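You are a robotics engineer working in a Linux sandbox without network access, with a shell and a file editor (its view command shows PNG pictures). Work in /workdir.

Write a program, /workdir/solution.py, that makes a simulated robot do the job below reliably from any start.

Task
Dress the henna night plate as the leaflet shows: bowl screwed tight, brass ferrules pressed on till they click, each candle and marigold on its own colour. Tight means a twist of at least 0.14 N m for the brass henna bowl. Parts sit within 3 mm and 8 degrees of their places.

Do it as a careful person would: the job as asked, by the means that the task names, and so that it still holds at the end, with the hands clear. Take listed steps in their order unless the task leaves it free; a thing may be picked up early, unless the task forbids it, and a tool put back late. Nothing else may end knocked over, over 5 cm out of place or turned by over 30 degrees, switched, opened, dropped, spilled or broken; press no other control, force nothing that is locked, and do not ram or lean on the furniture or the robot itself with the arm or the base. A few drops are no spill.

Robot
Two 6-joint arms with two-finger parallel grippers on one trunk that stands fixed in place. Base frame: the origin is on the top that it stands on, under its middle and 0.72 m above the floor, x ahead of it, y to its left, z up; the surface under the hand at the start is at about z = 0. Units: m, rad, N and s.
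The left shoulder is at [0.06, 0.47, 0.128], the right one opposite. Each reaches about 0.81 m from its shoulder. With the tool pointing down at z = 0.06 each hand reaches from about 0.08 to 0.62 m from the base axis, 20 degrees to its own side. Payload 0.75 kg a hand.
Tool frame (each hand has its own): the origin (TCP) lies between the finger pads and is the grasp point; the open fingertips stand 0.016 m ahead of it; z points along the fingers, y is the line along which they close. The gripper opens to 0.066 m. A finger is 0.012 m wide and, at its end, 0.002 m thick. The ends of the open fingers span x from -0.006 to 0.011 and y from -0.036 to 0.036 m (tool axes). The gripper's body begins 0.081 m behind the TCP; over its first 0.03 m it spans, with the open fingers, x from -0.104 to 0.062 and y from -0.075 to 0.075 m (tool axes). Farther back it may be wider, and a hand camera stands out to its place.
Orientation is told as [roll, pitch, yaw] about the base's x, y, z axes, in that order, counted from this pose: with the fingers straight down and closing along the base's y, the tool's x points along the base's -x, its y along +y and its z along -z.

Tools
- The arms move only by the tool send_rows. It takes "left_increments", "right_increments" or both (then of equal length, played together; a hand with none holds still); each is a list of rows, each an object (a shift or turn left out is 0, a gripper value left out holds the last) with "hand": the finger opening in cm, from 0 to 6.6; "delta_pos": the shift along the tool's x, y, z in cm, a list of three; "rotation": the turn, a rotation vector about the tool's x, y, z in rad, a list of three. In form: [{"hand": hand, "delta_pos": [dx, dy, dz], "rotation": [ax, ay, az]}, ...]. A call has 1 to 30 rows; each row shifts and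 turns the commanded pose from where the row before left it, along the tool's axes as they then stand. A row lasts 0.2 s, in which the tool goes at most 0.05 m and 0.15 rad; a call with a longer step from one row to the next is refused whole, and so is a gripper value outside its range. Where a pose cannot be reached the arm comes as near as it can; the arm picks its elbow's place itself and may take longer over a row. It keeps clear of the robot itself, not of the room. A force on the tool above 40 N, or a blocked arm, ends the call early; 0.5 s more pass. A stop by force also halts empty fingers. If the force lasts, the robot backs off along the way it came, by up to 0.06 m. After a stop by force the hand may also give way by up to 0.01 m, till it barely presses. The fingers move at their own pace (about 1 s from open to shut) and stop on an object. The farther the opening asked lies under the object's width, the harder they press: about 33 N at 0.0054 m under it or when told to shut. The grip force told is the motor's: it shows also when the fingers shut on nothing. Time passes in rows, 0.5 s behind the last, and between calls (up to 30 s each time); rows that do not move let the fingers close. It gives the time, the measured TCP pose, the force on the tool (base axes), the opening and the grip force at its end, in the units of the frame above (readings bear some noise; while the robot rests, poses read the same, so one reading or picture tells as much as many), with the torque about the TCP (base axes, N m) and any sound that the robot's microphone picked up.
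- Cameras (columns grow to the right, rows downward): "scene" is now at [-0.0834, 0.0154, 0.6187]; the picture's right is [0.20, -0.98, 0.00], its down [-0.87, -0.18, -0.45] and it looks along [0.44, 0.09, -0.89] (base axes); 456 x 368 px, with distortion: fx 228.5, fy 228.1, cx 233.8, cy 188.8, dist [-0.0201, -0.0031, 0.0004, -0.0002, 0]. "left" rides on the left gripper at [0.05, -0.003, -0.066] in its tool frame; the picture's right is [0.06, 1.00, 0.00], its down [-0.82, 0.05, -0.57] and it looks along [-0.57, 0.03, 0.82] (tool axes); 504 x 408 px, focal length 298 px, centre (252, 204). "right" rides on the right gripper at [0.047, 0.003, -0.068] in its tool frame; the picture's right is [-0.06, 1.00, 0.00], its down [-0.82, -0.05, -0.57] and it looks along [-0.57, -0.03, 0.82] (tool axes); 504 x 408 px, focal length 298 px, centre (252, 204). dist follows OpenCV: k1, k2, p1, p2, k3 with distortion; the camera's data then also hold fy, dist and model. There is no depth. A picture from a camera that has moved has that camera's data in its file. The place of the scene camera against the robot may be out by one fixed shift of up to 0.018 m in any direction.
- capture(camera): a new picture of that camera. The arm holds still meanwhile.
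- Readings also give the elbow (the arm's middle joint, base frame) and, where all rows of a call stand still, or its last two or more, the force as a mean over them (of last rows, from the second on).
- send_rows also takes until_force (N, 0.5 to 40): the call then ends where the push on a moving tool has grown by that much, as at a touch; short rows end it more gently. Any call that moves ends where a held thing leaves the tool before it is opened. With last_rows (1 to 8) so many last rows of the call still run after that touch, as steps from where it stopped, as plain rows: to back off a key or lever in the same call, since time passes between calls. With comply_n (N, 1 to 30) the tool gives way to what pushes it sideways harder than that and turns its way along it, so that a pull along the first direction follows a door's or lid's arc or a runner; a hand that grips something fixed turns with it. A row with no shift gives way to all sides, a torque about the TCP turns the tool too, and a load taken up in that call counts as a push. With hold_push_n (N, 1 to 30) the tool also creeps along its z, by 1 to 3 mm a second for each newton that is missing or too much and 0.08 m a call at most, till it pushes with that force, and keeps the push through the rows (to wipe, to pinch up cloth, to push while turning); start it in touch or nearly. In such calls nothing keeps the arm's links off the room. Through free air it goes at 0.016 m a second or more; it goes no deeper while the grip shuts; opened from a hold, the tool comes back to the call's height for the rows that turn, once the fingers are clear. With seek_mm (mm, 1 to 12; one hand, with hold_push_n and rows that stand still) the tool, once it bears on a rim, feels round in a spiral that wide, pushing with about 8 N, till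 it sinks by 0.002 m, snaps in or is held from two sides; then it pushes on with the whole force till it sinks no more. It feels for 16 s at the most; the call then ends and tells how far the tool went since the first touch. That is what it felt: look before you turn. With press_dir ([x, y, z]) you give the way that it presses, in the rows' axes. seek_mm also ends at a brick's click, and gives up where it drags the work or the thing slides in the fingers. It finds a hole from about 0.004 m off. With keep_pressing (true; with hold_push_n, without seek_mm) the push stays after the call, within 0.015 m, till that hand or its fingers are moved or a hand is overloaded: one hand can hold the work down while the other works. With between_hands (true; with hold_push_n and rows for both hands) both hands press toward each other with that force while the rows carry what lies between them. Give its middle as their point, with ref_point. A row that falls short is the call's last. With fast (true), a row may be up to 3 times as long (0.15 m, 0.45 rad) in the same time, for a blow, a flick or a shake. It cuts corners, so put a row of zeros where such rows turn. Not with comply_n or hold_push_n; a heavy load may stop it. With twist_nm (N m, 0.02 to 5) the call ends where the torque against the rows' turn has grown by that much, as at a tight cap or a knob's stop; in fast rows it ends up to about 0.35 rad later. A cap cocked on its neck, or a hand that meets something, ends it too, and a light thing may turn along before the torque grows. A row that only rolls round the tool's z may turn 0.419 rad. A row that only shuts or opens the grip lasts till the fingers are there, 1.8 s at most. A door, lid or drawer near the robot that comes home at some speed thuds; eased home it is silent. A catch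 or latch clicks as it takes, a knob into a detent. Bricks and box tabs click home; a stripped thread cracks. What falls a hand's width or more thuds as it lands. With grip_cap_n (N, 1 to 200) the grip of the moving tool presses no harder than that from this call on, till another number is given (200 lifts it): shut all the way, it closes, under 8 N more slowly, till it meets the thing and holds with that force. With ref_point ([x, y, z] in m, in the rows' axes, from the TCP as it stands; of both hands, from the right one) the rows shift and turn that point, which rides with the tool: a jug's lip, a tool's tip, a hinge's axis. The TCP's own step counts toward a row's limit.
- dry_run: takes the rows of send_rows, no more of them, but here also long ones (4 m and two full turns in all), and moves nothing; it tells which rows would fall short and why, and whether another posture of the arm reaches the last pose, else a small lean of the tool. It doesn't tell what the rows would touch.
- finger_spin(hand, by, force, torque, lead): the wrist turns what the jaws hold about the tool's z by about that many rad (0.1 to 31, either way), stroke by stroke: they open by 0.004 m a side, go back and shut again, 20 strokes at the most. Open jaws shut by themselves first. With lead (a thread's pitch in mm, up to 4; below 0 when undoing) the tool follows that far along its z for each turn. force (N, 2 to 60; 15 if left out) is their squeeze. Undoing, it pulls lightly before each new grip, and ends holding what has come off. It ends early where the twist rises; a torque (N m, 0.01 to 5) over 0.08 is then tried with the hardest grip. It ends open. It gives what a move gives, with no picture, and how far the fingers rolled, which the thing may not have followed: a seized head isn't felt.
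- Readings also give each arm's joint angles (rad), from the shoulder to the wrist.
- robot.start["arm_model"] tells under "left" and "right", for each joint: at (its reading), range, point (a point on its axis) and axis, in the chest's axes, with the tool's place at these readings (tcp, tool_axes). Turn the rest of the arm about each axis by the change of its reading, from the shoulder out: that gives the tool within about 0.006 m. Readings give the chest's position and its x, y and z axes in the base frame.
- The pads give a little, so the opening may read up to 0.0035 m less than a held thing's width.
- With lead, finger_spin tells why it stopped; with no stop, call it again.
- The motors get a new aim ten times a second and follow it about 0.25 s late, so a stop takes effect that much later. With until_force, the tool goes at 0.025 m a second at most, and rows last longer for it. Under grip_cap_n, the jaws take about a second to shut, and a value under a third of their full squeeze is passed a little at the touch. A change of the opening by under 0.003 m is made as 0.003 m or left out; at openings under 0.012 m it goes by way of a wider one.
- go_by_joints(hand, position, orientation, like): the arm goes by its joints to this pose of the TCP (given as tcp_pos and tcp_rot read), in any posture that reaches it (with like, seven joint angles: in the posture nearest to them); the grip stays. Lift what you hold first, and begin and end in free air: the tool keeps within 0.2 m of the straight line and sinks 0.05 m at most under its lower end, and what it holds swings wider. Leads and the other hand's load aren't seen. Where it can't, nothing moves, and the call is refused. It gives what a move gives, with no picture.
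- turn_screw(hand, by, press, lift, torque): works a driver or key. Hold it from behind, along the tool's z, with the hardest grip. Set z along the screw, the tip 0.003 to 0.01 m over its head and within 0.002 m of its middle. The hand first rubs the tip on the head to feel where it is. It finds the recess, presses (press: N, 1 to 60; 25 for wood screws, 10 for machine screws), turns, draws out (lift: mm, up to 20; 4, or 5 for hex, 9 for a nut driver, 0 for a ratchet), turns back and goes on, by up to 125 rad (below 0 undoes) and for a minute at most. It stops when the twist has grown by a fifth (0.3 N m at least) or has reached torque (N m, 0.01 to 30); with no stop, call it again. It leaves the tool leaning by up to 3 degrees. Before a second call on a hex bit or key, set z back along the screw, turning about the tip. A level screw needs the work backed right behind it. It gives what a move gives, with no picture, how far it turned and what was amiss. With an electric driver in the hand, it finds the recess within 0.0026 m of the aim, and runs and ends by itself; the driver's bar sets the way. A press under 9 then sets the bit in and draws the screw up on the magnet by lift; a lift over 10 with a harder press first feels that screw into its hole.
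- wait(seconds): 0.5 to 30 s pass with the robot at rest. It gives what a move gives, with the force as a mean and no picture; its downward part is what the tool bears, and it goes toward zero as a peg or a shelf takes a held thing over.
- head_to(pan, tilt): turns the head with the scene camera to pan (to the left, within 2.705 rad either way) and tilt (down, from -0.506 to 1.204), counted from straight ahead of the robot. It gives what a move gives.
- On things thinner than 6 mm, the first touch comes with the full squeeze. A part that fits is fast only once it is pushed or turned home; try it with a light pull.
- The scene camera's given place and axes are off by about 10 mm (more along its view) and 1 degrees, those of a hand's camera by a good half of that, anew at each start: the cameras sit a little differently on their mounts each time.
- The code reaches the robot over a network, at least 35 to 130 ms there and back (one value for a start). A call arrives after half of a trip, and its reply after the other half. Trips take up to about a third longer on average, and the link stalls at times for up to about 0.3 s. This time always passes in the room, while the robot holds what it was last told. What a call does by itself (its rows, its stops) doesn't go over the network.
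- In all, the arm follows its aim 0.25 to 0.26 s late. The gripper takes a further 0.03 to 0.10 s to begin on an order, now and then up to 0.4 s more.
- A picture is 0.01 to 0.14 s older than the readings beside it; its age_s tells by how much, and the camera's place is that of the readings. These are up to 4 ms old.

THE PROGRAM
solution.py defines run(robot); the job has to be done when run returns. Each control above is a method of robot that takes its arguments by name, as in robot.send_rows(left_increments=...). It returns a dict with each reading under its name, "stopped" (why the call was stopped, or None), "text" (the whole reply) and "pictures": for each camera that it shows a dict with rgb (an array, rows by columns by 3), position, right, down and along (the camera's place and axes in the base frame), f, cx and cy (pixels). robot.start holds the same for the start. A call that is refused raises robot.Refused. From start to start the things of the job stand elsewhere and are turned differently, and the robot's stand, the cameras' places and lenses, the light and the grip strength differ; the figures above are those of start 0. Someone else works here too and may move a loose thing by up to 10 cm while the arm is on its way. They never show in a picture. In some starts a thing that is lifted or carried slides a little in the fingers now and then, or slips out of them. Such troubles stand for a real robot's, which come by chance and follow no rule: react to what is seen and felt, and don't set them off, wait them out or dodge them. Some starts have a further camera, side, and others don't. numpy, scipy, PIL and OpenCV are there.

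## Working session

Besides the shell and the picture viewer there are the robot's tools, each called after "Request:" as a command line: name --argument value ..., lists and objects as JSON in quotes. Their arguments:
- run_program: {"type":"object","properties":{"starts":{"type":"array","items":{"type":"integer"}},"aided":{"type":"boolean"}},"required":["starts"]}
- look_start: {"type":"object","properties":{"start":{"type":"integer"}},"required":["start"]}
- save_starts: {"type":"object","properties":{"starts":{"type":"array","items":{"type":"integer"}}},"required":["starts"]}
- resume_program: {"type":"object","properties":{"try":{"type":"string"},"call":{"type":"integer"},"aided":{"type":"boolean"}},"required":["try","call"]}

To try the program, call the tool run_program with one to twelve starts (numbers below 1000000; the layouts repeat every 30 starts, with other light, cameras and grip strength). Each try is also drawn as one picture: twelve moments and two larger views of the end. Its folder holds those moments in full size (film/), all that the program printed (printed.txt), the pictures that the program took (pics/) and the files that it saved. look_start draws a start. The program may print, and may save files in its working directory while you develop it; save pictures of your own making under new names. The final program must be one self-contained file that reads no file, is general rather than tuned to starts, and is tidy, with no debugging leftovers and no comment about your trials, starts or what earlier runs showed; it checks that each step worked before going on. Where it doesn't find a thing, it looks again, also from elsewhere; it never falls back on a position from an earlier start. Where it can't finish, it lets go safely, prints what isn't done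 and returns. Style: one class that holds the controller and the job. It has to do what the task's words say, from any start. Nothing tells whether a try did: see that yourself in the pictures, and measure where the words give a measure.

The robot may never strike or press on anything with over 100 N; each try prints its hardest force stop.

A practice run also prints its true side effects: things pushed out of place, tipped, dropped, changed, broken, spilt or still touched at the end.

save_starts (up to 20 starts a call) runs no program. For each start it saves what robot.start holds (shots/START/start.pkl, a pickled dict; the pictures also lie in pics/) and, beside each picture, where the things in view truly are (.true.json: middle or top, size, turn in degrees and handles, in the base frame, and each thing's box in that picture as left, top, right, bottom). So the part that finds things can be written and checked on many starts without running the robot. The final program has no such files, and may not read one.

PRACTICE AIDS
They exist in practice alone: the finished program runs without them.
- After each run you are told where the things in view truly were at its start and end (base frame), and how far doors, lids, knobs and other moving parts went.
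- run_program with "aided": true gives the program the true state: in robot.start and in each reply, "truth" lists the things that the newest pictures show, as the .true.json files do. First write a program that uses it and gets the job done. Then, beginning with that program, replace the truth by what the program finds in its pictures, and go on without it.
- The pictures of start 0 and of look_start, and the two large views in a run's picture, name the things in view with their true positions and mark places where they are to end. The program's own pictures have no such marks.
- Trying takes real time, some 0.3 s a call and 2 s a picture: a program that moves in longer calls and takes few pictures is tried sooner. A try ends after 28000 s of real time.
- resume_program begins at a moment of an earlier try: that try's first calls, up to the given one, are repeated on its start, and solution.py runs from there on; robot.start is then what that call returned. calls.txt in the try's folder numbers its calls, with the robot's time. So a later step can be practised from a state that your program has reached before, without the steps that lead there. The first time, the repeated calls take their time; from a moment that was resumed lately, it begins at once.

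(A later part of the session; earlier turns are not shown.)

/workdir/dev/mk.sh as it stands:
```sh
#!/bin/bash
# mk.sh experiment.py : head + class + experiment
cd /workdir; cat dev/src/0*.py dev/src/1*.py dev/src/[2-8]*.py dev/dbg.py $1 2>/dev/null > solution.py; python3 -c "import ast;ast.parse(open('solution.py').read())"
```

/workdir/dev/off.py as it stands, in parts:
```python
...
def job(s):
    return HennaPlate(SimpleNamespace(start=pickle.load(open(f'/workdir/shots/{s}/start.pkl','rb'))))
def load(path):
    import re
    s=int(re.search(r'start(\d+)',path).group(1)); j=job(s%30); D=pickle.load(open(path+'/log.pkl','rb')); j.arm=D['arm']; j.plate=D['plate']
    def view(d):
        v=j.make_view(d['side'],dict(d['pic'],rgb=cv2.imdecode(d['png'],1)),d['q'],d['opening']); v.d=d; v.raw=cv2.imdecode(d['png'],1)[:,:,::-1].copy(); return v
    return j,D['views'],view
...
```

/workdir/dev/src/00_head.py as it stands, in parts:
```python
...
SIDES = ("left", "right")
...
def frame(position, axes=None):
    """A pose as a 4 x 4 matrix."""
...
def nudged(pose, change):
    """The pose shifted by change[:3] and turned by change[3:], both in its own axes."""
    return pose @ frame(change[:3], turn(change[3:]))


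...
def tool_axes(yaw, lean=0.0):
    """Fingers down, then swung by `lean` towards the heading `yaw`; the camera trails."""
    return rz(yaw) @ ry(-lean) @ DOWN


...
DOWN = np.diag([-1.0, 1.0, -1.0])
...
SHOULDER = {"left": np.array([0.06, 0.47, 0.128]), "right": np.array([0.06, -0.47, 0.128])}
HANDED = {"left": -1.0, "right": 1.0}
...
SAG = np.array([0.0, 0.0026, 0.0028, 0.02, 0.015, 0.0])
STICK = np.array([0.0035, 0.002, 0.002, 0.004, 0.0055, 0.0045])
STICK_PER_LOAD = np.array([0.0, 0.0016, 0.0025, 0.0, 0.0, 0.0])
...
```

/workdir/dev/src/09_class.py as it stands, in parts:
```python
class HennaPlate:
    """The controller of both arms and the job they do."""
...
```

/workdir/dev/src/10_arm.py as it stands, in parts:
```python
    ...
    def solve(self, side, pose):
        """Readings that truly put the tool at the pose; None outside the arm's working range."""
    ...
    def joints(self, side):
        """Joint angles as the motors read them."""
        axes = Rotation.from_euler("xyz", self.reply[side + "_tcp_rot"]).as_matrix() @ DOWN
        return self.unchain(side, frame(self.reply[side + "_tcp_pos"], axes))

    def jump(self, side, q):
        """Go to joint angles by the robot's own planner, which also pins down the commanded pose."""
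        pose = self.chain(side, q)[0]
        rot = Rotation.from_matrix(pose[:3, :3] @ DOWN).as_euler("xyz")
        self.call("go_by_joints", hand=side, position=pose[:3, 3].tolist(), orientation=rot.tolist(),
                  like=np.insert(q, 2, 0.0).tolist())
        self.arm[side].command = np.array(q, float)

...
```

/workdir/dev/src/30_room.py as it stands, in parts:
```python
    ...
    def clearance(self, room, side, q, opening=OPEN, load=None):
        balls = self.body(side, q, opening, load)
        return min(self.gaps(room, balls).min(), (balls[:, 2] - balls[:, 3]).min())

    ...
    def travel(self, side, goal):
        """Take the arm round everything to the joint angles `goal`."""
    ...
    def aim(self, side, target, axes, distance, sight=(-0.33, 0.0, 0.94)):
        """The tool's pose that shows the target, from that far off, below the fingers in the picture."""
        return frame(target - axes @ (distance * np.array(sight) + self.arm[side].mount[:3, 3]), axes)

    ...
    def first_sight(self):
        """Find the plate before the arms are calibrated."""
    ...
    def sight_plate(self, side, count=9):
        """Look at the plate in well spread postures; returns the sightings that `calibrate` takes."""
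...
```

```bash
cd /workdir; cat dev/src/10_arm.py dev/src/20_see.py
```

```text
    # ------------------------------------------------------------------ kinematics

    @staticmethod
    def chain(side, q):
        """Tool pose, elbow, wrist and the six joint axes of an ideal arm."""
        sign = HANDED[side]
        waist = rz(sign * q[0])
        upper = waist @ ry(q[1])
        fore = upper @ ry(q[2] - np.pi / 2)
        rolled = fore @ rx(sign * q[3])
        hand = rolled @ ry(q[4]) @ rx(sign * q[5])
        elbow = SHOULDER[side] + upper @ UPPER_ARM
        wrist = elbow + FOREARM * fore[:, 0]
        axes = np.array([sign * UP, waist[:, 1], waist[:, 1], sign * fore[:, 0], rolled[:, 1], sign * hand[:, 0]])
        return frame(wrist + HAND * hand[:, 0], hand @ AHEAD), elbow, wrist, axes

    @staticmethod
    def unchain(side, pose):
        """Joint angles of an ideal arm, elbow up; None beyond its reach."""
        sign, upper = HANDED[side], np.linalg.norm(UPPER_ARM)
        wrist = pose[:3, 3] - HAND * pose[:3, 2] - SHOULDER[side]
        span = np.linalg.norm(wrist)
        if not 0.05 < span < upper + FOREARM:
            return None
        heading, crank = np.arctan2(wrist[1], wrist[0]), np.arctan2(UPPER_ARM[0], UPPER_ARM[2])
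        shoulder = np.arccos(wrist[2] / span) - crank - np.arccos((upper**2 + span**2 - FOREARM**2) / (2 * upper * span))
        elbow = np.pi + crank - np.arccos((upper**2 + FOREARM**2 - span**2) / (2 * upper * FOREARM))
        m = (rz(heading) @ ry(shoulder + elbow - np.pi / 2)).T @ pose[:3, :3] @ AHEAD.T
        return np.array([sign * heading, shoulder, elbow, sign * np.arctan2(m[1, 0], -m[2, 0]),
                         np.arccos(np.clip(m[0, 0], -1, 1)), sign * np.arctan2(m[0, 1], m[0, 2])])

    def tool(self, side, q=None):
        """Where the tool truly is at these readings (by default the present ones)."""
        arm = self.arm[side]
        return arm.base @ self.chain(side, (self.joints(side) if q is None else q) + arm.offset)[0]

    def solve(self, side, pose):
        """Readings that truly put the tool at the pose; None outside the arm's working range."""
        arm = self.arm[side]
        q = self.unchain(side, inverse(arm.base) @ pose)
        if q is None:
            return None
        q -= arm.offset
        return q if np.all(q > JOINT_LOW) and np.all(q < JOINT_HIGH) else None

    def weight_torques(self, side, q):
        """What the arm's own weight asks of each joint (N m)."""
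        tool, elbow, wrist, axes = self.chain(side, q)
        centres = np.array([0.3 * SHOULDER[side] + 0.7 * elbow, 0.4 * elbow + 0.6 * wrist,
                            carry(tool, np.array([-0.017, 0.0, -0.1]))])
        moments = np.cross(centres, -UP) * np.array([[7.8], [7.2], [7.0]])
        pivots = np.cross([SHOULDER[side], elbow, wrist], -UP) * np.array([[22.0], [14.2], [7.0]])
        about = [moments[i:].sum(0) - pivots[i] for i in range(3)]
        return np.einsum("ij,ij->i", axes, [about[0], about[0], about[1], about[2], about[2], about[2]])

    # ------------------------------------------------------------------ motion

    def call(self, name, **arguments):
        self.reply = getattr(self.robot, name)(**arguments)
        return self.reply

    def joints(self, side):
        """Joint angles as the motors read them."""
        axes = Rotation.from_euler("xyz", self.reply[side + "_tcp_rot"]).as_matrix() @ DOWN
        return self.unchain(side, frame(self.reply[side + "_tcp_pos"], axes))

    def jump(self, side, q):
        """Go to joint angles by the robot's own planner, which also pins down the commanded pose."""
        pose = self.chain(side, q)[0]
        rot = Rotation.from_matrix(pose[:3, :3] @ DOWN).as_euler("xyz")
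        self.call("go_by_joints", hand=side, position=pose[:3, 3].tolist(), orientation=rot.tolist(),
                  like=np.insert(q, 2, 0.0).tolist())
        self.arm[side].command = np.array(q, float)

    def send(self, side, commands, hand=None, **options):
        """Play a list of commanded joint angles as rows. Returns why it stopped early, or None."""
        rows, ends = [], []
        last = self.arm[side].command
        for command in commands:
            a, b = self.chain(side, last)[0], self.chain(side, command)[0]
            step = inverse(a) @ b
            count = int(max(np.linalg.norm(step[:3, 3]) / 0.045, np.linalg.norm(turn_of(step[:3, :3])) / 0.14)) + 1
            for i in range(1, count + 1):
                ends.append(last + (command - last) * i / count)
                b = self.chain(side, ends[-1])[0]
                step = inverse(a) @ b
                rows.append({"delta_pos": (100 * step[:3, 3]).tolist(), "rotation": turn_of(step[:3, :3]).tolist()})
                a = b
            last = command
        if hand is not None:
            rows[0]["hand"] = 100 * hand
        for i in range(0, len(rows), 30):
            self.call("send_rows", **{side + "_increments": rows[i:i + 30]}, **options)
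            if self.reply["stopped"]:
                self.arm[side].command = self.joints(side)
                return self.reply["stopped"]
            self.arm[side].command = ends[:i + 30][-1]
        return None

    def lead(self, side, q, rising):
        """How far the command has to lie beyond the angles q for joints that are rising or falling."""
        load = self.weight_torques(side, q)
        stick = STICK + STICK_PER_LOAD * np.abs(load)
        learnt = self.arm[side].lead
        return np.where(rising, stick + learnt[1], learnt[0] - stick) - SAG * load

    def follow(self, side, path, **options):
        """Lead the joints along a path in spite of their friction. Returns why it stopped early, or None."""
        arm = self.arm[side]
        now = self.joints(side)
        command, commands, run = arm.command, [], np.zeros(6)
        for q in path:
            step = q - now
            moving = np.abs(step) > 6e-4
            command = np.where(moving, q + self.lead(side, q, step > 0), command)
            run = np.where(moving, np.where(run * step > 0, run, 0) + step, run)
            now = np.where(moving, q, now)
            commands.append(command)
        stopped = self.send(side, commands, **options)
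        if not stopped and "until_force" not in options:
            reached = self.joints(side)
            for j in np.flatnonzero(np.abs(run) > 0.0015):
                arm.lead[int(run[j] > 0), j] += np.clip(0.5 * (now[j] - reached[j]), -0.004, 0.004)
        return stopped

    def line_path(self, side, start, goal, pace=0.02):
        """Waypoints on the straight line between two true poses; None if it leaves the working range."""
        shift, twist = goal[:3, 3] - start[:3, 3], turn_of(start[:3, :3].T @ goal[:3, :3])
        path = [self.solve(side, frame(start[:3, 3] + s * shift, start[:3, :3] @ turn(s * twist)))
                for s in self.eased(max(np.linalg.norm(shift) / pace, np.linalg.norm(twist) / 0.1))]
        return None if any(q is None for q in path) else path

    def slide(self, side, goal, pace=0.02, **options):
        """Move the tool straight to a true pose."""
        path = self.line_path(side, self.tool(side), goal, pace)
        if path is None:
            raise Trouble("a straight move leaves the arm's reach")
        return self.follow(side, path, **options)

    def settle(self, side, goal, within=0.0008, tries=4):
        """Correct what friction left between the tool and its goal."""
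        for _ in range(tries):
            miss = inverse(goal) @ self.tool(side)
            if np.linalg.norm(miss[:3, 3]) < within and np.linalg.norm(turn_of(miss[:3, :3])) < 0.01:
                break
            self.slide(side, goal)

    def grip(self, side, opening, force=200):
        """Open or shut the fingers; returns the opening they came to."""
        self.call("send_rows", **{side + "_increments": [{"hand": 100 * opening}]}, grip_cap_n=force)
        return self.reply[side + "_opening"]

    def swing_path(self, side, start, goal, pace=0.04):
        """Waypoints on the straight line in joint space, easing out at the end."""
        tips = [self.chain(side, start + s * (goal - start))[0] for s in np.linspace(0, 1, 5)]
        length = sum(np.linalg.norm(b[:3, 3] - a[:3, 3]) for a, b in zip(tips, tips[1:]))
        angle = sum(np.linalg.norm(turn_of(a[:3, :3].T @ b[:3, :3])) for a, b in zip(tips, tips[1:]))
        return [start + s * (goal - start) for s in self.eased(max(length / pace, angle / 0.13))]

    @staticmethod
    def eased(steps):
        """Fractions of a way that takes about `steps` full steps, with gentle first and last ones."""
        sizes = np.ones(max(int(np.ceil(steps)), 1))
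        if steps > 0.4:
            sizes = np.r_[0.5, sizes[1:], 0.5, 0.15]
        return np.cumsum(sizes) / sizes.sum()

    # ------------------------------------------------------------------ pictures

    def look(self, side):
        """A picture from a hand's camera, with the camera's true pose."""
        picture = self.robot.capture(camera=side)["pictures"][side]
        return self.make_view(side, picture, self.joints(side), self.reply[side + "_opening"])

    def make_view(self, side, picture, q, opening):
        arm = self.arm[side]
        rgb = np.asarray(picture["rgb"], np.float32)
        smooth = cv2.GaussianBlur(rgb, (0, 0), 1.0)
        if arm.white is None:
            pale = smooth[(smooth.min(2) > 0.55 * smooth.max(2)) & (smooth.max(2) > 90) & (smooth.max(2) < 245)]
            if len(pale) > 5000:
                arm.white = np.median(pale / pale.mean(1, keepdims=True), 0).astype(np.float32)
        white = np.ones(3, np.float32) if arm.white is None else arm.white
        tool = self.tool(side, q)
        view = SimpleNamespace(side=side, q=q, tool=tool, pose=tool @ arm.mount, opening=opening, rgb=rgb / white,
                               focal=picture["f"], centre=np.array([picture["cx"], picture["cy"]]))
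        view.hue, view.saturation, view.value = cv2.split(cv2.cvtColor(smooth / white, cv2.COLOR_RGB2HSV))
        view.free = view.value > 55
        return view

    @staticmethod
    def project(view, points):
        """Pixels of points given in the base frame."""
        seen = (points - view.pose[:3, 3]) @ view.pose[:3, :3]
        return seen[..., :2] / np.maximum(seen[..., 2:], 1e-3) * view.focal + view.centre

    @staticmethod
    def rays(view, pixels):
        """Directions, in the base frame, in which these pixels look."""
        flat = (np.asarray(pixels, float) - view.centre) / view.focal
        return np.concatenate([flat, np.ones_like(flat[..., :1])], -1) @ view.pose[:3, :3].T

    def on_level(self, view, pixels, height):
        """Where the rays of these pixels meet a level plane."""
        rays = self.rays(view, pixels)
        return view.pose[:3, 3] + rays * (height - view.pose[2, 3]) / np.minimum(rays[..., 2:], -1e-3)

    @staticmethod
    def sample(image, pixels):
        """The image at fractional pixels; zero outside it."""
        where = np.asarray(pixels, np.float32).reshape(-1, pixels.shape[-2], 2)
        taken = cv2.remap(image.astype(np.float32, copy=False), where, None, cv2.INTER_LINEAR)
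        return taken.reshape(pixels.shape[:-1] + image.shape[2:])

    @staticmethod
    def coloured(view, colour):
        """Mask of the pixels of one of the job's colours."""
        low, high, saturation = HUES[colour]
        return ((view.hue - low) % 360 < high - low) & (view.saturation > saturation) & view.free

    # ------------------------------------------------------------------ the plate

    def search_plate(self, view):
        """Rough pose of the plate from its yellow face and its flowers; None if it isn't in the picture."""
        cell = 0.004
        xs, ys = np.arange(-0.1, 0.65, cell), np.arange(-0.4, 0.5, cell)
        pixels = self.project(view, np.stack(np.meshgrid(xs, ys, [FACE_HEIGHT], indexing="ij"), -1)[:, :, 0])

        def share(image, radius):
            disc = cv2.getStructuringElement(cv2.MORPH_ELLIPSE, (2 * int(radius / cell) + 1,) * 2).astype(np.float32)
            return cv2.filter2D(self.sample(image, pixels), -1, disc / disc.sum())

        flowers = {colour: share(self.coloured(view, colour), 0.017) for colour in set(FLOWER_COLOURS)}
        face = 6 * share(self.coloured(view, "yellow"), 0.11)
        best = (3.0, None)
        for yaw in np.radians(np.arange(0, 180, 3)):
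            score = face.copy()
            for place, colour in zip(FLOWERS @ rz(yaw).T, FLOWER_COLOURS):
                score += np.roll(flowers[colour], -np.round(place[:2] / cell).astype(int), (0, 1))
            i, k = np.unravel_index(score.argmax(), score.shape)
            if score[i, k] > best[0]:
                best = (score[i, k], frame([xs[i], ys[k], FACE_HEIGHT], rz(yaw)))
        return best[1]

    def find_dots(self, view, plate):
        """For each ring, the painted dots that show, as points in the plane of `plate`."""
        cell, half = 0.0005, 260
        steps = np.arange(-half, half + 1) * cell
        pixels = self.project(view, carry(plate, np.stack(np.meshgrid(steps, steps, [0.0], indexing="ij"), -1)[:, :, 0]))
        flat, free = self.sample(view.rgb, pixels), self.sample(view.free | self.coloured(view, "red"), pixels)
        found = []
        for _, radius, channel, sign in DOT_RINGS:
            size = int((radius + 0.0015) / cell)
            near = np.hypot(*np.mgrid[-size:size + 1, -size:size + 1]) * cell
            match = cv2.matchTemplate(flat[..., channel], (sign * np.tanh((radius - near) / 0.0007)).astype(np.float32),
                                      cv2.TM_CCOEFF_NORMED)
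            peak = (match > 0.8) & (match >= cv2.dilate(match, np.ones((7, 7)))) & (free[size:-size, size:-size] > 0.5)
            i, k = np.nonzero(peak[1:-1, 1:-1])
            i, k = i + 1, k + 1
            fine = [(a - b) / (2 * (a + b - 2 * match[i, k]) - 1e-9)
                    for a, b in ((match[i - 1, k], match[i + 1, k]), (match[i, k - 1], match[i, k + 1]))]
            found.append(np.stack([i + fine[0] + size - half, k + fine[1] + size - half, 0 * i], -1) * cell)
        return found

    def fit_plate(self, view, guess, loose=False):
        """The plate's pose as this picture shows it, from its dots; None if too few agree with the guess.

        Unless `loose`, the plate is taken to lie nearly level and at its height.
        """
        def pair(found, change, reach):
            model, seen = [], []
            for (ring, *_), dots in zip(DOT_RINGS, found):
                if len(dots):
                    gaps = np.linalg.norm(carry(change, ring)[:, None] - dots, axis=2)
                    model.append(ring[gaps.min(1) < reach])
                    seen.append(dots[gaps.argmin(1)[gaps.min(1) < reach]])
            return np.concatenate(model + [np.zeros((0, 3))]), np.concatenate(seen + [np.zeros((0, 3))])

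        plate = guess
        spread = [0.02, 0.02, 0.02, 0.08, 0.08, 0.1] if loose else [0.01, 0.01, 0.001, 0.004, 0.004, 0.05]
        found = self.find_dots(view, guess)
        steps = np.arange(-0.012, 0.0121, 0.002)
        change = max((frame([x, y, 0.0]) for x in steps for y in steps),
                     key=lambda c: len(pair(found[:2], c, 0.003)[0]) - 100 * np.linalg.norm(c[:3, 3]))
        for reach, rings in ((0.0035, 2), (0.004, 3), (0.002, 3), (0.0008, 3)):
            model, seen = pair(found[:rings], change, reach)
            if len(model) < 6:
                return None
            pixels = self.project(view, carry(plate, seen))
            step = fit(lambda x: (self.project(view, carry(nudged(guess, x), model)) - pixels).ravel() / 0.4, spread, 6, 4.0)
            plate, change = nudged(guess, step), np.eye(4)
            if reach > 0.001:
                found = self.find_dots(view, plate)
        misses = np.linalg.norm(self.project(view, carry(plate, model)) - pixels, axis=1)
        view.dots = int((misses < 0.7).sum())
        return plate if view.dots >= max(10, 0.75 * len(model)) else None

    def see_plate(self, view, loose=False):
        """The plate's pose in this picture, looked for afresh if it isn't where it was; None if not seen."""
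        plate = None if self.plate is None else self.fit_plate(view, self.plate, loose)
        if plate is None or view.dots < 20:
            guess = self.search_plate(view)
            if guess is not None and self.plate is not None and guess[:3, 0] @ self.plate[:3, 0] < 0:
                guess = guess @ frame([0, 0, 0], rz(np.pi))
            if guess is not None and (plate is None or np.linalg.norm(guess[:3, 3] - plate[:3, 3]) > 0.008):
                known, dots = plate, getattr(view, "dots", 0)
                plate = self.fit_plate(view, guess, loose)
                if plate is None or (known is not None and view.dots <= dots):
                    plate, view.dots = known, dots
        return plate

    @staticmethod
    def levelled(plate):
        return frame([plate[0, 3], plate[1, 3], FACE_HEIGHT], rz(np.arctan2(plate[1, 0], plate[0, 0])))

    def calibrate(self, sightings):
        """Fit joint offsets, camera mounts and arm bases to (side, readings, plate in the camera's frame).

        Returns each sighting's miss in metres.
        """
        spread = np.r_[[0.007] * 3, [0.012] * 3, 0.02, 0.01, 0.01, 0.04, 0.04, 0.04, [0.001] * 3, 0.003, 0.003]
        guess = self.plate

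        def residuals(x):
            self.plate = nudged(guess, np.r_[x[:3], 0, 0, x[3]])
            for side, y in zip(SIDES, x[4:].reshape(2, -1)):
                arm = self.arm[side]
                arm.mount, arm.offset = nudged(arm.told_mount, y[:6]), y[6:12]
                arm.base = frame(SHOULDER[side] + y[12:15], turn([y[15], y[16], 0])) @ frame(-SHOULDER[side])
            errors = [inverse(self.plate) @ self.tool(side, q) @ self.arm[side].mount @ seen for side, q, seen in sightings]
            return np.ravel([np.r_[e[:3, 3] / 0.0003, turn_of(e[:3, :3]) / 0.0015] for e in errors])

        misses = residuals(fit(residuals, np.r_[0.03, 0.03, 1e-5, 0.1, spread, spread], 4))
        return 0.0003 * np.linalg.norm(misses.reshape(-1, 6)[:, :3], axis=1)
```

```bash
cd /workdir; cat dev/src/30_room.py dev/dbg.py dev/off.py dev/e5.py
```

```text
    # ------------------------------------------------------------------ keeping clear

    def body(self, side, q, opening=OPEN, load=None):
        """Balls (x, y, z, radius) that fill the arm and what it holds."""
        arm = self.arm[side]
        tool, elbow, wrist, _ = self.chain(side, q + arm.offset)
        fingers = [FINGER * [1, s, 1, 1] + [0, s * opening / 2, 0, 0] for s in (-1, 1)]
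        balls = np.concatenate(fingers + [GRIPPER] + ([] if load is None else [load]))
        forearm = [np.r_[wrist + s * (elbow - wrist), 0.04] for s in np.linspace(0, 1, 7)]
        balls = np.concatenate([np.c_[carry(tool, balls[:, :3]), balls[:, 3]], forearm])
        return np.c_[carry(arm.base, balls[:, :3]), balls[:, 3]]

    def room(self, side, without=None):
        """What this arm has to keep clear of: rings (x, y, radius, half width, top), boxes and balls."""
        rings, boxes = list(FIXED_RINGS), list(FIXED_BOXES) + list(self.boxes.values())
        if self.plate is not None:
            rings.append((*self.plate[:2, 3], PLATE_RADIUS - 0.005, 0.006, RIM_HEIGHT))
            rings += [(*place[:2], 0, 0.007, RIM_HEIGHT) for place in carry(self.plate, FLOWERS[::2])]
        other = OTHER[side]
        balls = [MAST, self.body(other, self.joints(other))]
        balls += [self.part_balls(part.kind, part.pose) for part in self.parts if part is not without]
        return SimpleNamespace(rings=np.array(rings), boxes=[(inverse(pose), half) for pose, half in boxes],
                               balls=np.concatenate(balls))

    @staticmethod
    def gaps(room, balls):
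        """Each ball's distance from the nearest thing in the room, the table left aside."""
        def outside(overs):
            return np.linalg.norm(np.maximum(overs, 0), axis=-1) + np.minimum(overs.max(-1), 0)

        points, rings = balls[:, None, :3], room.rings
        across = np.abs(np.linalg.norm(points[..., :2] - rings[:, :2], axis=2) - rings[:, 2]) - rings[:, 3]
        gap = outside(np.stack([across, points[..., 2] - rings[:, 4]], -1)).min(1)
        gap = np.minimum(gap, (np.linalg.norm(points - room.balls[:, :3], axis=2) - room.balls[:, 3]).min(1))
        for into, half in room.boxes:
            gap = np.minimum(gap, outside(np.abs(carry(into, balls[:, :3])) - half))
        return gap - balls[:, 3]

    def clearance(self, room, side, q, opening=OPEN, load=None):
        balls = self.body(side, q, opening, load)
        return min(self.gaps(room, balls).min(), (balls[:, 2] - balls[:, 3]).min())

    def route(self, side, goal, opening, load=None, margin=0.02):
        """Corners, in joint space, of a free way from here to the goal."""
        room, start = self.room(side), self.joints(side)
        ends = [max(self.clearance(room, side, q, opening, load) - 0.003, -0.01) for q in (start, goal)]
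        tips = [self.tool(side, q)[:3, 3] for q in (start, goal)]

        def free(a, b):
            steps = int(np.abs((b - a) * [0.6, 0.6, 0.5, 0.25, 0.25, 0.12]).sum() / 0.02) + 2
            for s in sorted(np.linspace(0, 1, steps + 1)[1:], key=lambda s: abs(s - 0.5)):
                q = a + s * (b - a)
                tip = self.tool(side, q)[:3, 3]
                need = min([margin] + [end + 0.2 * np.linalg.norm(tip - at) for end, at in zip(ends, tips)])
                if self.clearance(room, side, q, opening, load) < need:
                    return False
            return True

        def raised(q, height):
            pose = self.tool(side, q)
            inward = unit((SHOULDER[side] - pose[:3, 3]) * [1, 1, 0])
            tries = (self.solve(side, shifted(pose, height * UP + pull * inward)) for pull in (0, 0.02, 0.05, 0.1, -0.05))
            return next((x for x in tries if x is not None), q)

        if free(start, goal):
            return [start, goal]
        for height in (0.05, 0.1, 0.16):
            a, b = (raised(q, max(height + max(t[2] for t in tips) - tip[2], 0)) for q, tip in zip((start, goal), tips))
            if not (free(start, a) and free(b, goal)):
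                continue
            if free(a, b):
                return [start, a, b, goal]
            for x, y in ((0.28, 0.3), (0.28, 0.15), (0.33, 0.0)):
                via = self.solve(side, frame([x, -HANDED[side] * y, 0.1 + height], tool_axes(HANDED[side] * 0.7)))
                for roll in () if via is None else (a[5], b[5], (a[5] + b[5]) / 2):
                    via[5] = roll
                    if free(a, via) and free(via, b):
                        return [start, a, via, b, goal]
        raise Trouble("no free way for the arm")

    def travel(self, side, goal):
        """Take the arm round everything to the joint angles `goal`."""
        held = self.arm[side].held
        load = None if held is None else self.part_balls(held.kind, held.in_hand)
        corners = self.route(side, goal, self.reply[side + "_opening"], load)
        pace = 0.04 if held is None else 0.03
        stopped = self.follow(side, [q for a, b in zip(corners, corners[1:]) for q in self.swing_path(side, a, b, pace)])
        if stopped:
            raise Trouble(stopped)

    def park(self, side):
        rest = self.solve(side, frame([0.28, -HANDED[side] * 0.42, 0.24], tool_axes(0.0)))
        if np.abs(self.joints(side) - rest).max() > 0.1:
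            self.travel(side, rest)

    def aim(self, side, target, axes, distance, sight=(-0.33, 0.0, 0.94)):
        """The tool's pose that shows the target, from that far off, below the fingers in the picture."""
        return frame(target - axes @ (distance * np.array(sight) + self.arm[side].mount[:3, 3]), axes)

    # ------------------------------------------------------------------ getting ready

    def first_sight(self):
        """Find the plate before the arms are calibrated."""
        for side, x, y in (("left", 0.29, 0.06), ("right", 0.29, 0.04), ("left", 0.2, 0.16), ("right", 0.36, -0.04)):
            self.park(OTHER[side])
            self.travel(side, self.solve(side, self.aim(side, np.array([x, y, 0]), tool_axes(HANDED[side] * 0.6, -0.2), 0.36)))
            plate = self.see_plate(self.look(side), loose=True)
            if plate is not None:
                self.plate = self.levelled(plate)
                return
        raise Trouble("the plate is nowhere to be seen")

    def sight_plate(self, side, count=9):
        """Look at the plate in well spread postures; returns the sightings that `calibrate` takes."""
        self.park(OTHER[side])
        room, postures = self.room(side), []
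        for yaw in HANDED[side] * 0.9 + np.linspace(-2.2, 2.2, 7):
            for tilt in np.r_[0.45 * circle(8), [[0, 0, 0]]]:
                for distance in (0.22, 0.34):
                    axes = turn(tilt) @ tool_axes(yaw, -0.1)
                    q = self.solve(side, self.aim(side, self.plate[:3, 3], axes, distance))
                    if q is not None and q[2] > 0.6 and self.clearance(room, side, q) > 0.03:
                        postures.append(q)
        scaled = np.array(postures) * [2, 2, 2, 1.5, 1.5, 0.5]
        chosen = [int(np.argmax(scaled[:, 2]))]
        while len(chosen) < count:
            chosen.append(int(np.linalg.norm(scaled[:, None] - scaled[chosen], axis=2).min(1).argmax()))
        sightings = []
        for q in sorted((postures[i] for i in chosen), key=lambda q: q[5]):
            self.travel(side, q)
            view = self.look(side)
            plate = self.see_plate(view, loose=True)
            if plate is not None and view.dots >= 30:
                sightings.append((side, view.q, inverse(view.pose) @ plate))
        return sightings

    def get_ready(self):
        """Find the plate and calibrate both arms on it."""
        for side in SIDES:
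            self.jump(side, self.solve(side, frame([0.28, -HANDED[side] * 0.42, 0.24], tool_axes(0.0))))
        for _ in range(3):
            self.first_sight()
            sightings = self.sight_plate("left") + self.sight_plate("right")
            if min(sum(s[0] == side for s in sightings) for side in SIDES) >= 6 and self.calibrate(sightings).max() < 0.0015:
                return
        raise Trouble("the arms could not be calibrated on the plate")

import pickle, time, traceback
np.set_printoptions(precision=4, suppress=True, linewidth=200)
class Dbg(HennaPlate):
    """development wrapper: logs pictures and calls"""
    def __init__(s,robot):
        s.views=[]; s.tag=''; s.out=open('dbg.txt','w'); s.ncall=0; s.truth=robot.start.get('truth')
        super().__init__(robot)
    def say(s,*a): print('#%d t%.0f'%(s.ncall,s.reply['t']),*a,file=s.out,flush=True)
    def call(s,name,**k):
        s.ncall+=1; r=super().call(name,**k)
        extra=[l for l in r['text'].split('\n') if not l.startswith(('t:','left_','right_','chest','head','left joints','right joints'))]
        if extra: s.say('TEXT',name,extra)
        return r
    def look(s,side):
        s.ncall+=1; r=s.robot.capture(camera=side); p=r['pictures'][side]; s.truth=r.get('truth')
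        a=s.arm[side]
        s.views.append(dict(n=s.ncall,tag=s.tag,side=side,pic={k:p[k] for k in('f','cx','cy')},png=cv2.imencode('.png',np.asarray(p['rgb']))[1],q=s.joints(side),opening=s.reply[side+'_opening'],truth=s.truth,other=s.joints(OTHER[side]),held=None if a.held is None else (a.held.kind,a.held.in_hand.copy()),plate=s.plate))
        return s.make_view(side,p,s.joints(side),s.reply[side+'_opening'])
    def dump(s):
        for a in s.arm.values(): a.held=None
        pickle.dump(dict(views=s.views,arm=s.arm,plate=s.plate),open('log.pkl','wb'))
    def state(s,side,tag=''):
        T=s.tool(side); r=s.reply
        s.say(tag,side[0],np.round(1000*T[:3,3],1),'z',np.round(T[:3,2],3),'F',r[side+'_force'],'M',r[side+'_moment'],'op',r[side+'_opening'],r[side+'_grasp_force'],r['stopped'] or '')
def guarded(f):
    def run(robot):
        j=Dbg(robot)
        try: f(j)
        except Exception: j.say(traceback.format_exc()); print('EXC',traceback.format_exc()[-300:])
        finally: j.dump()
    return run
# offline helper: load the class without a robot
import glob,pickle,time,json,sys
exec(''.join(open(f).read() for f in sorted(glob.glob('/workdir/dev/src/[0-8]*.py'))))
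np.set_printoptions(precision=4, suppress=True, linewidth=170)
def job(s):
    return HennaPlate(SimpleNamespace(start=pickle.load(open(f'/workdir/shots/{s}/start.pkl','rb'))))
def load(path):
    import re
    s=int(re.search(r'start(\d+)',path).group(1)); j=job(s%30); D=pickle.load(open(path+'/log.pkl','rb')); j.arm=D['arm']; j.plate=D['plate']
    def view(d):
        v=j.make_view(d['side'],dict(d['pic'],rgb=cv2.imdecode(d['png'],1)),d['q'],d['opening']); v.d=d; v.raw=cv2.imdecode(d['png'],1)[:,:,::-1].copy(); return v
    return j,D['views'],view
def sheet(ims,cols,out='/workdir/dev/a.png',scale=1):
    ims=[cv2.resize(i,None,fx=scale,fy=scale,interpolation=cv2.INTER_AREA if scale<1 else cv2.INTER_CUBIC) for i in ims]
    while len(ims)%cols: ims.append(ims[0]*0)
    cv2.imwrite(out,np.vstack([np.hstack(ims[i:i+cols]) for i in range(0,len(ims),cols)]))
@guarded
def run(j):
    j.get_ready(); j.say('ready',j.plate[:3,3])
    def go(s,T,tag):
        q=j.solve(s,T)
        if q is None: j.say('unreachable',tag); return
        try: j.travel(s,q)
        except Trouble as e: j.say(tag,e); return
        j.settle(s,T); j.state(s,tag); j.tag=tag; j.look(s)
    # left gripper seen by the right camera
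    go('right',j.aim('right',np.array([0.3,0.08,0.17]),tool_axes(1.57,0.95),0.3,(-0.45,0,0.89)),'x')
    for yaw in (0,-1.57):
        j.travel('left',j.solve('left',frame([0.3,0.1,0.12],tool_axes(yaw)))); j.tag='grip'; j.look('right')
    j.park('left')
    go('right',j.aim('right',np.array([0.0,0.0,0.12]),tool_axes(1.9,0.7),0.33,(-0.45,0,0.89)),'mast')
    go('right',j.aim('right',np.array([0.6,-0.1,0.1]),tool_axes(1.0,0.6),0.36,(-0.45,0,0.89)),'leaf')
    j.boxes['table']=(frame([0.415,-0.225,0]),np.array([0.055,0.055,0.08]))
    for yaw,lean,d in ((0,0.5,0.1),(0.0,0.0,0.1),(1.57,0.0,0.1),(1.57,0.5,0.1),(3.0,-0.1,0.13),(0.8,0.3,0.1)):
        go('right',j.aim('right',np.array([0.139,-0.102,0.013]),tool_axes(yaw+0.785,lean),d,(-0.5,0,0.866)),'fer')
    for yaw,lean,d in ((0.0,0.6,0.14),(1.57,0.6,0.14),(0.7,0.0,0.15)):
        go('right',j.aim('right',np.array([0.385,-0.255,0.05]),tool_axes(yaw,lean),d,(-0.5,0,0.866)),'can')
    j.park('right')
    j.boxes['table']=(frame([0.27,0.27,0]),np.array([0.07,0.15,0.04]))
    for yaw,lean,d in ((0.0,0.7,0.12),(-1.2,0.7,0.12),(0,0.0,0.12),(-1.0,0.3,0.12)):
        go('left',j.aim('left',np.array([0.435,0.299,0.03]),tool_axes(yaw,lean),d,(-0.5,0,0.866)),'bowl')
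    for yaw,lean,d in ((-1.5,0.75,0.11),(-2.2,0.7,0.11),(-1.5,0.3,0.11),(-0.6,0.0,0.11)):
        go('left',j.aim('left',np.array([0.036,0.092,0.02]),tool_axes(yaw,lean),d,(-0.5,0,0.866)),'mari')
    j.boxes['table']=(frame([0.27,0.27,0]),np.array([0.07,0.15,0.03]))
    for yaw,lean,d in ((-1.5,0.75,0.11),(-0.5,0.75,0.11),(-1.5,0.3,0.11),(-0.6,0.0,0.11)):
        go('left',j.aim('left',np.array([0.281,0.379,0.02]),tool_axes(yaw+0.8,lean),d,(-0.5,0,0.866)),'mari')
```

View /workdir/start0/pics/000_scene.png

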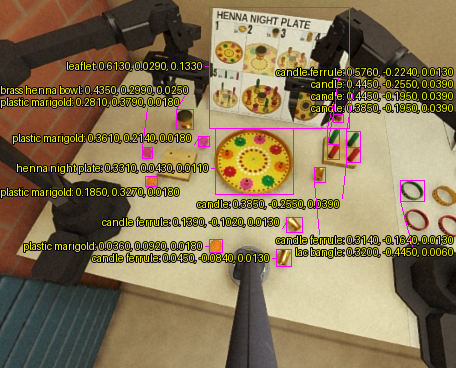

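```bash
cd /workdir; cat runs/008_start0/dbg.txt | tail -20; ls shots/0 shots/0/pics; python3 -c "
import json
d=json.load(open('shots/0/pics/000_scene.true.json'))
for t in (d if isinstance(d,list) else d.items()): print(t)
"
```

```text
    j.get_ready(); j.say('ready',j.plate[:3,3])
    ~~~~~~~~~~~^^
  File "solution.py", line 631, in get_ready
    self.first_sight()
    ~~~~~~~~~~~~~~~~^^
  File "solution.py", line 595, in first_sight
    self.travel(side, self.solve(side, self.aim(side, np.array([x, y, 0]), tool_axes(HANDED[side] * 0.6, -0.2), 0.36)))
    ~~~~~~~~~~~^^^^^^^^^^^^^^^^^^^^^^^^^^^^^^^^^^^^^^^^^^^^^^^^^^^^^^^^^^^^^^^^^^^^^^^^^^^^^^^^^^^^^^^^^^^^^^^^^^^^^^^^
  File "solution.py", line 574, in travel
    corners = self.route(side, goal, self.reply[side + "_opening"], load)
  File "solution.py", line 535, in route
    ends = [max(self.clearance(room, side, q, opening, load) - 0.003, -0.01) for q in (start, goal)]
                ~~~~~~~~~~~~~~^^^^^^^^^^^^^^^^^^^^^^^^^^^^^^
  File "solution.py", line 529, in clearance
    balls = self.body(side, q, opening, load)
  File "solution.py", line 495, in body
    tool, elbow, wrist, _ = self.chain(side, q + arm.offset)
                                             ~~^~~~~~~~~~~~
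TypeError: unsupported operand type(s) for +: 'NoneType' and 'float'

shots/0:
pics
start.pkl

shots/0/pics:
000_left.json
000_left.png
000_left.true.json
000_right.json
000_right.png
000_right.true.json
000_scene.json
000_scene.png
000_scene.true.json
('time_s', 0.0)
('things', [{'name': 'henna night plate', 'centre': [0.331, 0.043, 0.011], 'size': [0.248, 0.248, 0.021], 'yaw': -94.0, 'tilt': 0, 'foot_top_z': [0.0, 0.021], 'box': [215, 128, 293, 194]}, {'name': 'candle', 'centre': [0.385, -0.195, 0.039], 'size': [0.018, 0.018, 0.078], 'yaw': 180.0, 'tilt': 0, 'foot_top_z': [0.0, 0.078], 'box': [327, 144, 339, 159]}, {'name': 'plastic marigold', 'centre': [0.036, 0.092, 0.018], 'size': [0.034, 0.034, 0.036], 'yaw': -154.0, 'tilt': 0, 'foot_top_z': [0.0, 0.036], 'box': [209, 239, 222, 252]}, {'name': 'candle', 'centre': [0.445, -0.195, 0.039], 'size': [0.018, 0.018, 0.078], 'yaw': 180.0, 'tilt': 0, 'foot_top_z': [0.0, 0.078], 'box': [327, 128, 339, 144]}, {'name': 'plastic marigold', 'centre': [0.361, 0.214, 0.018], 'size': [0.034, 0.034, 0.036], 'yaw': 175.0, 'tilt': 0, 'foot_top_z': [0.0, 0.036], 'box': [198, 136, 209, 146]}, {'name': 'candle', 'centre': [0.385, -0.255, 0.039], 'size': [0.018, 0.018, 0.078], 'yaw': 180.0, 'tilt': 0, 'foot_top_z': [0.0, 0.078], 'box': [346, 147, 360, 162]}, {'name': 'plastic marigold', 'centre': [0.185, 0.327, 0.018], 'size': [0.034, 0.034, 0.036], 'yaw': 64.0, 'tilt': 0, 'foot_top_z': [0.0, 0.036], 'box': [145, 176, 157, 186]}, {'name': 'candle', 'centre': [0.445, -0.255, 0.039], 'size': [0.018, 0.018, 0.078], 'yaw': 180.0, 'tilt': 0, 'foot_top_z': [0.0, 0.078], 'box': [346, 131, 360, 147]}, {'name': 'plastic marigold', 'centre': [0.281, 0.379, 0.018], 'size': [0.034, 0.034, 0.036], 'yaw': 12.0, 'tilt': 0, 'foot_top_z': [0.0, 0.036], 'box':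 [142, 147, 152, 158]}, {'name': 'brass henna bowl', 'centre': [0.435, 0.299, 0.025], 'size': [0.057, 0.057, 0.049], 'yaw': 15.0, 'tilt': 0, 'foot_top_z': [0.0, 0.049], 'box': [176, 109, 193, 129]}, {'name': 'candle ferrule', 'centre': [0.139, -0.102, 0.013], 'size': [0.027, 0.027, 0.034], 'yaw': -135.0, 'tilt': 91, 'foot_top_z': [0.0, 0.027], 'box': [286, 217, 302, 232]}, {'name': 'candle ferrule', 'centre': [0.576, -0.224, 0.013], 'size': [0.027, 0.027, 0.034], 'yaw': 172.0, 'tilt': 91, 'foot_top_z': [0.0, 0.027], 'box': [333, 114, 343, 122]}, {'name': 'candle ferrule', 'centre': [0.314, -0.164, 0.013], 'size': [0.027, 0.027, 0.034], 'yaw': -8.0, 'tilt': 91, 'foot_top_z': [0.0, 0.027], 'box': [314, 167, 325, 182]}, {'name': 'candle ferrule', 'centre': [0.045, -0.084, 0.013], 'size': [0.027, 0.027, 0.034], 'yaw': 168.0, 'tilt': 91, 'foot_top_z': [0.0, 0.027], 'box': [276, 249, 291, 266]}, {'name': 'leaflet', 'centre': [0.613, 0.029, 0.133], 'size': [0.42, 0.193, 0.265], 'yaw': -91.0, 'tilt': 0, 'foot_top_z': [0.0, 0.265], 'box': [209, 7, 349, 128]}, {'name': 'lac bangle', 'centre': [0.32, -0.445, 0.006], 'size': [0.062, 0.062, 0.012], 'yaw': -90.0, 'tilt': 0, 'foot_top_z': [0.0, 0.012], 'box': [400, 180, 424, 201]}])
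```

```bash
cd /workdir; cat > dev/t3.py <<'E'
exec(open('/workdir/dev/off.py').read())
j=job(0)
for side,x,y in (("left", 0.29, 0.06), ("right", 0.29, 0.04), ("left", 0.2, 0.16), ("right", 0.36, -0.04)):
    room=j.room(side)
    for d in (0.3,0.36):
      ok=[]
      for yaw in np.arange(-3,3.1,0.5):
        for lean in (-0.4,-0.2,0,0.2,0.4,0.6):
            T=j.aim(side,np.array([x,y,0]),tool_axes(yaw,lean),d); q=j.solve(side,T)
            if q is not None and j.clearance(room,side,q)>0.02: ok.append((float(yaw),lean))
      print(side,d,ok)
print(j.arm['left'].mount)
E
python3 dev/t3.py
```

```text
left 0.3 [(-3.0, -0.4), (-2.5, 0.2), (-2.5, 0.4), (-2.5, 0.6), (-2.0, 0), (-2.0, 0.2), (-2.0, 0.4), (-2.0, 0.6), (-1.5, 0.2), (-1.5, 0.4), (-1.5, 0.6), (-1.0, 0.2), (-1.0, 0.4), (-1.0, 0.6), (-0.5, 0.2), (-0.5, 0.4), (-0.5, 0.6), (0.0, 0), (0.0, 0.2), (0.0, 0.4), (0.5, 0.2), (0.5, 0.4), (0.5, 0.6), (1.0, -0.4), (1.5, -0.4), (1.5, -0.2), (2.5, -0.4), (3.0, -0.4)]
left 0.36 [(-3.0, -0.4), (-2.5, 0), (-2.5, 0.2), (-2.5, 0.4), (-2.0, 0), (-2.0, 0.2), (-2.0, 0.4), (-2.0, 0.6), (-1.5, 0), (-1.5, 0.2), (-1.5, 0.4), (-1.5, 0.6), (-1.0, 0), (-1.0, 0.2), (-1.0, 0.4), (-0.5, 0), (-0.5, 0.2), (-0.5, 0.4), (-0.5, 0.6), (0.0, 0), (0.0, 0.2), (0.0, 0.4), (0.5, -0.4), (0.5, 0), (0.5, 0.2), (0.5, 0.4), (1.0, -0.4), (1.5, -0.4), (1.5, -0.2), (2.5, -0.4), (2.5, -0.2), (3.0, -0.4)]
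right 0.3 [(-3.0, -0.4), (-2.5, -0.4), (-1.5, -0.4), (-1.0, -0.4), (0.0, 0.2), (0.0, 0.4), (0.5, 0), (0.5, 0.2), (0.5, 0.4), (0.5, 0.6), (1.0, 0), (1.0, 0.2), (1.0, 0.4), (1.0, 0.6), (1.5, 0), (1.5, 0.2), (1.5, 0.4), (1.5, 0.6), (2.0, 0), (2.0, 0.2), (2.0, 0.4), (2.0, 0.6), (2.5, 0.6)]
right 0.36 [(-2.5, -0.4), (-1.5, -0.4), (0.0, 0.2), (0.0, 0.4), (0.5, 0.2), (0.5, 0.4), (0.5, 0.6), (1.0, 0), (1.0, 0.2), (1.0, 0.4), (1.0, 0.6), (1.5, 0), (1.5, 0.2), (1.5, 0.4), (1.5, 0.6), (2.0, 0.2), (2.0, 0.4), (2.0, 0.6)]
left 0.3 [(-3.0, -0.4), (-3.0, -0.2), (-3.0, 0), (-3.0, 0.2), (-3.0, 0.4), (-3.0, 0.6), (-2.5, -0.4), (-2.5, -0.2), (-2.5, 0), (-2.5, 0.2), (-2.5, 0.4), (-2.5, 0.6), (-2.0, -0.4), (-2.0, -0.2), (-2.0, 0), (-2.0, 0.2), (-2.0, 0.4), (-2.0, 0.6), (-1.5, -0.4), (-1.5, -0.2), (-1.5, 0), (-1.5, 0.2), (-1.5, 0.4), (-1.5, 0.6), (-1.0, -0.4), (-1.0, -0.2), (-1.0, 0), (-1.0, 0.2), (-0.5, -0.4), (-0.5, -0.2), (-0.5, 0), (-0.5, 0.2), (-0.5, 0.4), (-0.5, 0.6), (0.0, -0.4), (0.0, -0.2), (0.0, 0), (0.0, 0.2), (0.0, 0.4), (0.0, 0.6), (0.5, -0.4), (0.5, -0.2), (0.5, 0), (0.5, 0.2), (0.5, 0.4), (1.0, -0.4), (1.0, -0.2), (1.0, 0), (1.0, 0.2), (1.0, 0.4), (1.5, -0.4), (1.5, -0.2), (1.5, 0), (1.5, 0.2), (1.5, 0.4), (2.5, -0.4), (2.5, -0.2), (2.5, 0), (2.5, 0.2), (3.0, -0.4), (3.0, -0.2), (3.0, 0), (3.0, 0.2), (3.0, 0.4), (3.0, 0.6)]
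left 0.36 [(-3.0, -0.4), (-3.0, -0.2), (-3.0, 0), (-3.0, 0.2), (-3.0, 0.4), (-3.0, 0.6), (-2.5, -0.4), (-2.5, -0.2), (-2.5, 0), (-2.5, 0.2), (-2.5, 0.4), (-2.5, 0.6), (-2.0, -0.4), (-2.0, -0.2), (-2.0, 0), (-2.0, 0.2), (-2.0, 0.4), (-2.0, 0.6), (-1.5, -0.2), (-1.5, 0), (-1.5, 0.2), (-1.5, 0.4), (-1.5, 0.6), (-1.0, -0.2), (-1.0, 0), (-1.0, 0.2), (-0.5, -0.2), (-0.5, 0), (-0.5, 0.2), (-0.5, 0.4), (-0.5, 0.6), (0.0, -0.4), (0.0, -0.2), (0.0, 0), (0.0, 0.2), (0.0, 0.4), (0.0, 0.6), (0.5, -0.4), (0.5, -0.2), (0.5, 0), (0.5, 0.2), (1.0, -0.4), (1.0, -0.2), (1.0, 0), (1.0, 0.2), (1.5, -0.4), (1.5, -0.2), (1.5, 0), (1.5, 0.2), (2.5, -0.4), (2.5, -0.2), (2.5, 0), (2.5, 0.2), (3.0, -0.4), (3.0, -0.2), (3.0, 0), (3.0, 0.2)]
right 0.3 [(-3.0, -0.4), (-3.0, -0.2), (-2.5, -0.4), (-2.5, -0.2), (-2.0, -0.4), (-1.5, -0.4), (-1.5, -0.2), (-1.0, -0.4), (-1.0, -0.2), (-0.5, -0.2), (-0.5, 0), (-0.5, 0.2), (-0.5, 0.4), (-0.5, 0.6), (0.0, 0), (0.0, 0.2), (0.0, 0.4), (0.0, 0.6), (0.5, 0), (0.5, 0.2), (0.5, 0.4), (0.5, 0.6), (1.0, 0), (1.0, 0.2), (1.0, 0.4), (1.0, 0.6), (1.5, 0), (1.5, 0.2), (1.5, 0.4), (1.5, 0.6), (2.0, 0), (2.0, 0.2), (2.0, 0.4), (2.0, 0.6), (2.5, 0), (2.5, 0.2), (3.0, -0.4), (3.0, -0.2)]
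right 0.36 [(-3.0, -0.4), (-2.5, -0.4), (-2.0, -0.4), (-1.5, -0.4), (-1.0, -0.4), (0.0, 0), (0.0, 0.2), (0.0, 0.4), (0.0, 0.6), (0.5, 0), (0.5, 0.2), (0.5, 0.4), (0.5, 0.6), (1.0, 0), (1.0, 0.2), (1.0, 0.4), (1.0, 0.6), (1.5, 0), (1.5, 0.2), (1.5, 0.4), (1.5, 0.6), (2.0, 0), (2.0, 0.2), (2.0, 0.4), (2.0, 0.6), (3.0, -0.4)]
[[ 0.0597 -0.8168 -0.5738  0.05  ]
 [ 0.9982  0.0478  0.0358 -0.0022]
 [-0.0018 -0.5749  0.8182 -0.066 ]
 [ 0.      0.      0.      1.    ]]
```

```bash
cd /workdir; python3 - <<'E'
p='dev/src/30_room.py'; s=open(p).read()
s=s.replace('''    # ------------------------------------------------------------------ getting ready
''','''    def viewpoints(self, side, target, distance):
        """Free postures that show the target from that far off; steep views and short ways come first."""
        room, now, found = self.room(side), self.joints(side), []
        bearing = np.arctan2(*(target - SHOULDER[side])[1::-1])
        for yaw in bearing + np.linspace(-2.4, 2.4, 9):
            for lean in (-0.3, 0.0, 0.25, 0.5):
                q = self.solve(side, self.aim(side, target, tool_axes(yaw, lean), distance))
                if q is not None and q[2] > 0.6 and self.clearance(room, side, q) > 0.015:
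                    found.append((abs(lean + 0.1) + 0.15 * np.abs(q - now).sum(), q))
        return [q for _, q in sorted(found, key=lambda item: item[0])]

    # ------------------------------------------------------------------ getting ready
''')
s=s.replace('''self.travel(side, self.solve(side, self.aim(side, np.array([x, y, 0]), tool_axes(HANDED[side] * 0.6, -0.2), 0.36)))''','''self.travel(side, self.viewpoints(side, np.array([x, y, 0.0]), 0.36)[0])''')
open(p,'w').write(s)
E
cat > dev/mock.py <<'E'
# kinematic mock for crash tests (no pictures)
exec(open('/workdir/dev/off.py').read())
class Mock:
    def __init__(s,n):
        s.start=pickle.load(open(f'/workdir/shots/{n}/start.pkl','rb')); s.r=dict(s.start); s.r['stopped']=None; s.n=0;s.rows=0
    def pose(s,side): return frame(s.r[side+'_tcp_pos'],Rotation.from_euler('xyz',s.r[side+'_tcp_rot']).as_matrix()@DOWN)
    def set(s,side,T): s.r[side+'_tcp_pos']=T[:3,3].tolist(); s.r[side+'_tcp_rot']=Rotation.from_matrix(T[:3,:3]@DOWN).as_euler('xyz').tolist()
    def go_by_joints(s,hand,position,orientation,like): s.r[hand+'_tcp_pos']=position; s.r[hand+'_tcp_rot']=orientation; return dict(s.r)
    def send_rows(s,**k):
        s.n+=1
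        for side in SIDES:
            for row in k.get(side+'_increments',[]):
                s.rows+=1
                s.set(side,nudged(s.pose(side),np.r_[np.array(row.get('delta_pos',[0,0,0]))/100,row.get('rotation',[0,0,0])]))
                if 'hand' in row: s.r[side+'_opening']=row['hand']/100
        return dict(s.r)
    def capture(s,camera): return s.start
E
cat > dev/t3.py <<'E'
exec(open('/workdir/dev/mock.py').read())
SAG*=0;STICK*=0;STICK_PER_LOAD*=0
for n in (0,5,11):
    m=Mock(n); j=HennaPlate(m); t=time.time()
    for side in SIDES: j.jump(side, j.solve(side, frame([0.28, -HANDED[side] * 0.42, 0.24], tool_axes(0.0))))
    j.see_plate=lambda *a,**k: None
    try: j.first_sight()
    except Trouble as e: print(e)
    j.plate=frame([0.33,0.04,0.004])
    j.sight_plate('left'); j.sight_plate('right'); print(m.n,m.rows,time.time()-t)
E
python3 dev/t3.py && dev/mk.sh dev/e5.py
```

```text
the plate is nowhere to be seen
27 317 0.8972823619842529
the plate is nowhere to be seen
27 313 0.9127757549285889
the plate is nowhere to be seen
27 313 0.930628776550293
```

Request:
run_program --starts '[0]' --aided true

```text
start 0: the program ran to its end; ended at 205 s after 133 calls; force stops 1, the hardest at 40 N; side effects: none; picture: runs/009_start0/film.png
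truly, at the start (base frame, m): henna night plate middle [0.331, 0.043, 0.011], turned -94.0 degrees; candle middle [0.385, -0.195, 0.039], turned 180.0 degrees; plastic marigold middle [0.036, 0.092, 0.018], turned -154.0 degrees; candle middle [0.445, -0.195, 0.039], turned 180.0 degrees; plastic marigold middle [0.361, 0.214, 0.018], turned 175.0 degrees; candle middle [0.385, -0.255, 0.039], turned 180.0 degrees; plastic marigold middle [0.185, 0.327, 0.018], turned 64.0 degrees; candle middle [0.445, -0.255, 0.039], turned 180.0 degrees; plastic marigold middle [0.281, 0.379, 0.018], turned 12.0 degrees; brass henna bowl middle [0.435, 0.299, 0.025], turned 15.0 degrees; candle ferrule middle [0.139, -0.102, 0.013], turned -135.0 degrees; candle ferrule middle [0.576, -0.224, 0.013], turned 172.0 degrees; candle ferrule middle [0.314, -0.164, 0.013], turned -8.0 degrees; candle ferrule middle [0.045, -0.084, 0.013], turned 168.0 degrees; leaflet middle [0.613, 0.029, 0.133], turned -91.0 degrees; lac bangle middle [0.32, -0.445, 0.006], turned -90.0 degrees
truly, at the end (base frame, m): henna night plate middle [0.331, 0.043, 0.011], turned -94.0 degrees; candle middle [0.385, -0.195, 0.039], turned 180.0 degrees; plastic marigold middle [0.036, 0.092, 0.018], turned -154.0 degrees; candle middle [0.445, -0.195, 0.039], turned 180.0 degrees; plastic marigold middle [0.361, 0.214, 0.018], turned 175.0 degrees; candle middle [0.385, -0.255, 0.039], turned 180.0 degrees; plastic marigold middle [0.185, 0.327, 0.018], turned 64.0 degrees; candle middle [0.445, -0.255, 0.039], turned 180.0 degrees; plastic marigold middle [0.281, 0.379, 0.018], turned 12.0 degrees; brass henna bowl middle [0.437, 0.295, 0.025], turned -19.0 degrees; candle ferrule middle [0.152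, -0.102, 0.014], turned -27.0 degrees; candle ferrule middle [0.576, -0.224, 0.013], turned 172.0 degrees; candle ferrule middle [0.314, -0.164, 0.013], turned -8.0 degrees; candle ferrule middle [0.045, -0.084, 0.013], turned 168.0 degrees; lac bangle middle [0.32, -0.445, 0.006], turned -90.0 degrees; lac bangle middle [0.225, -0.445, 0.006], turned -90.0 degrees
```

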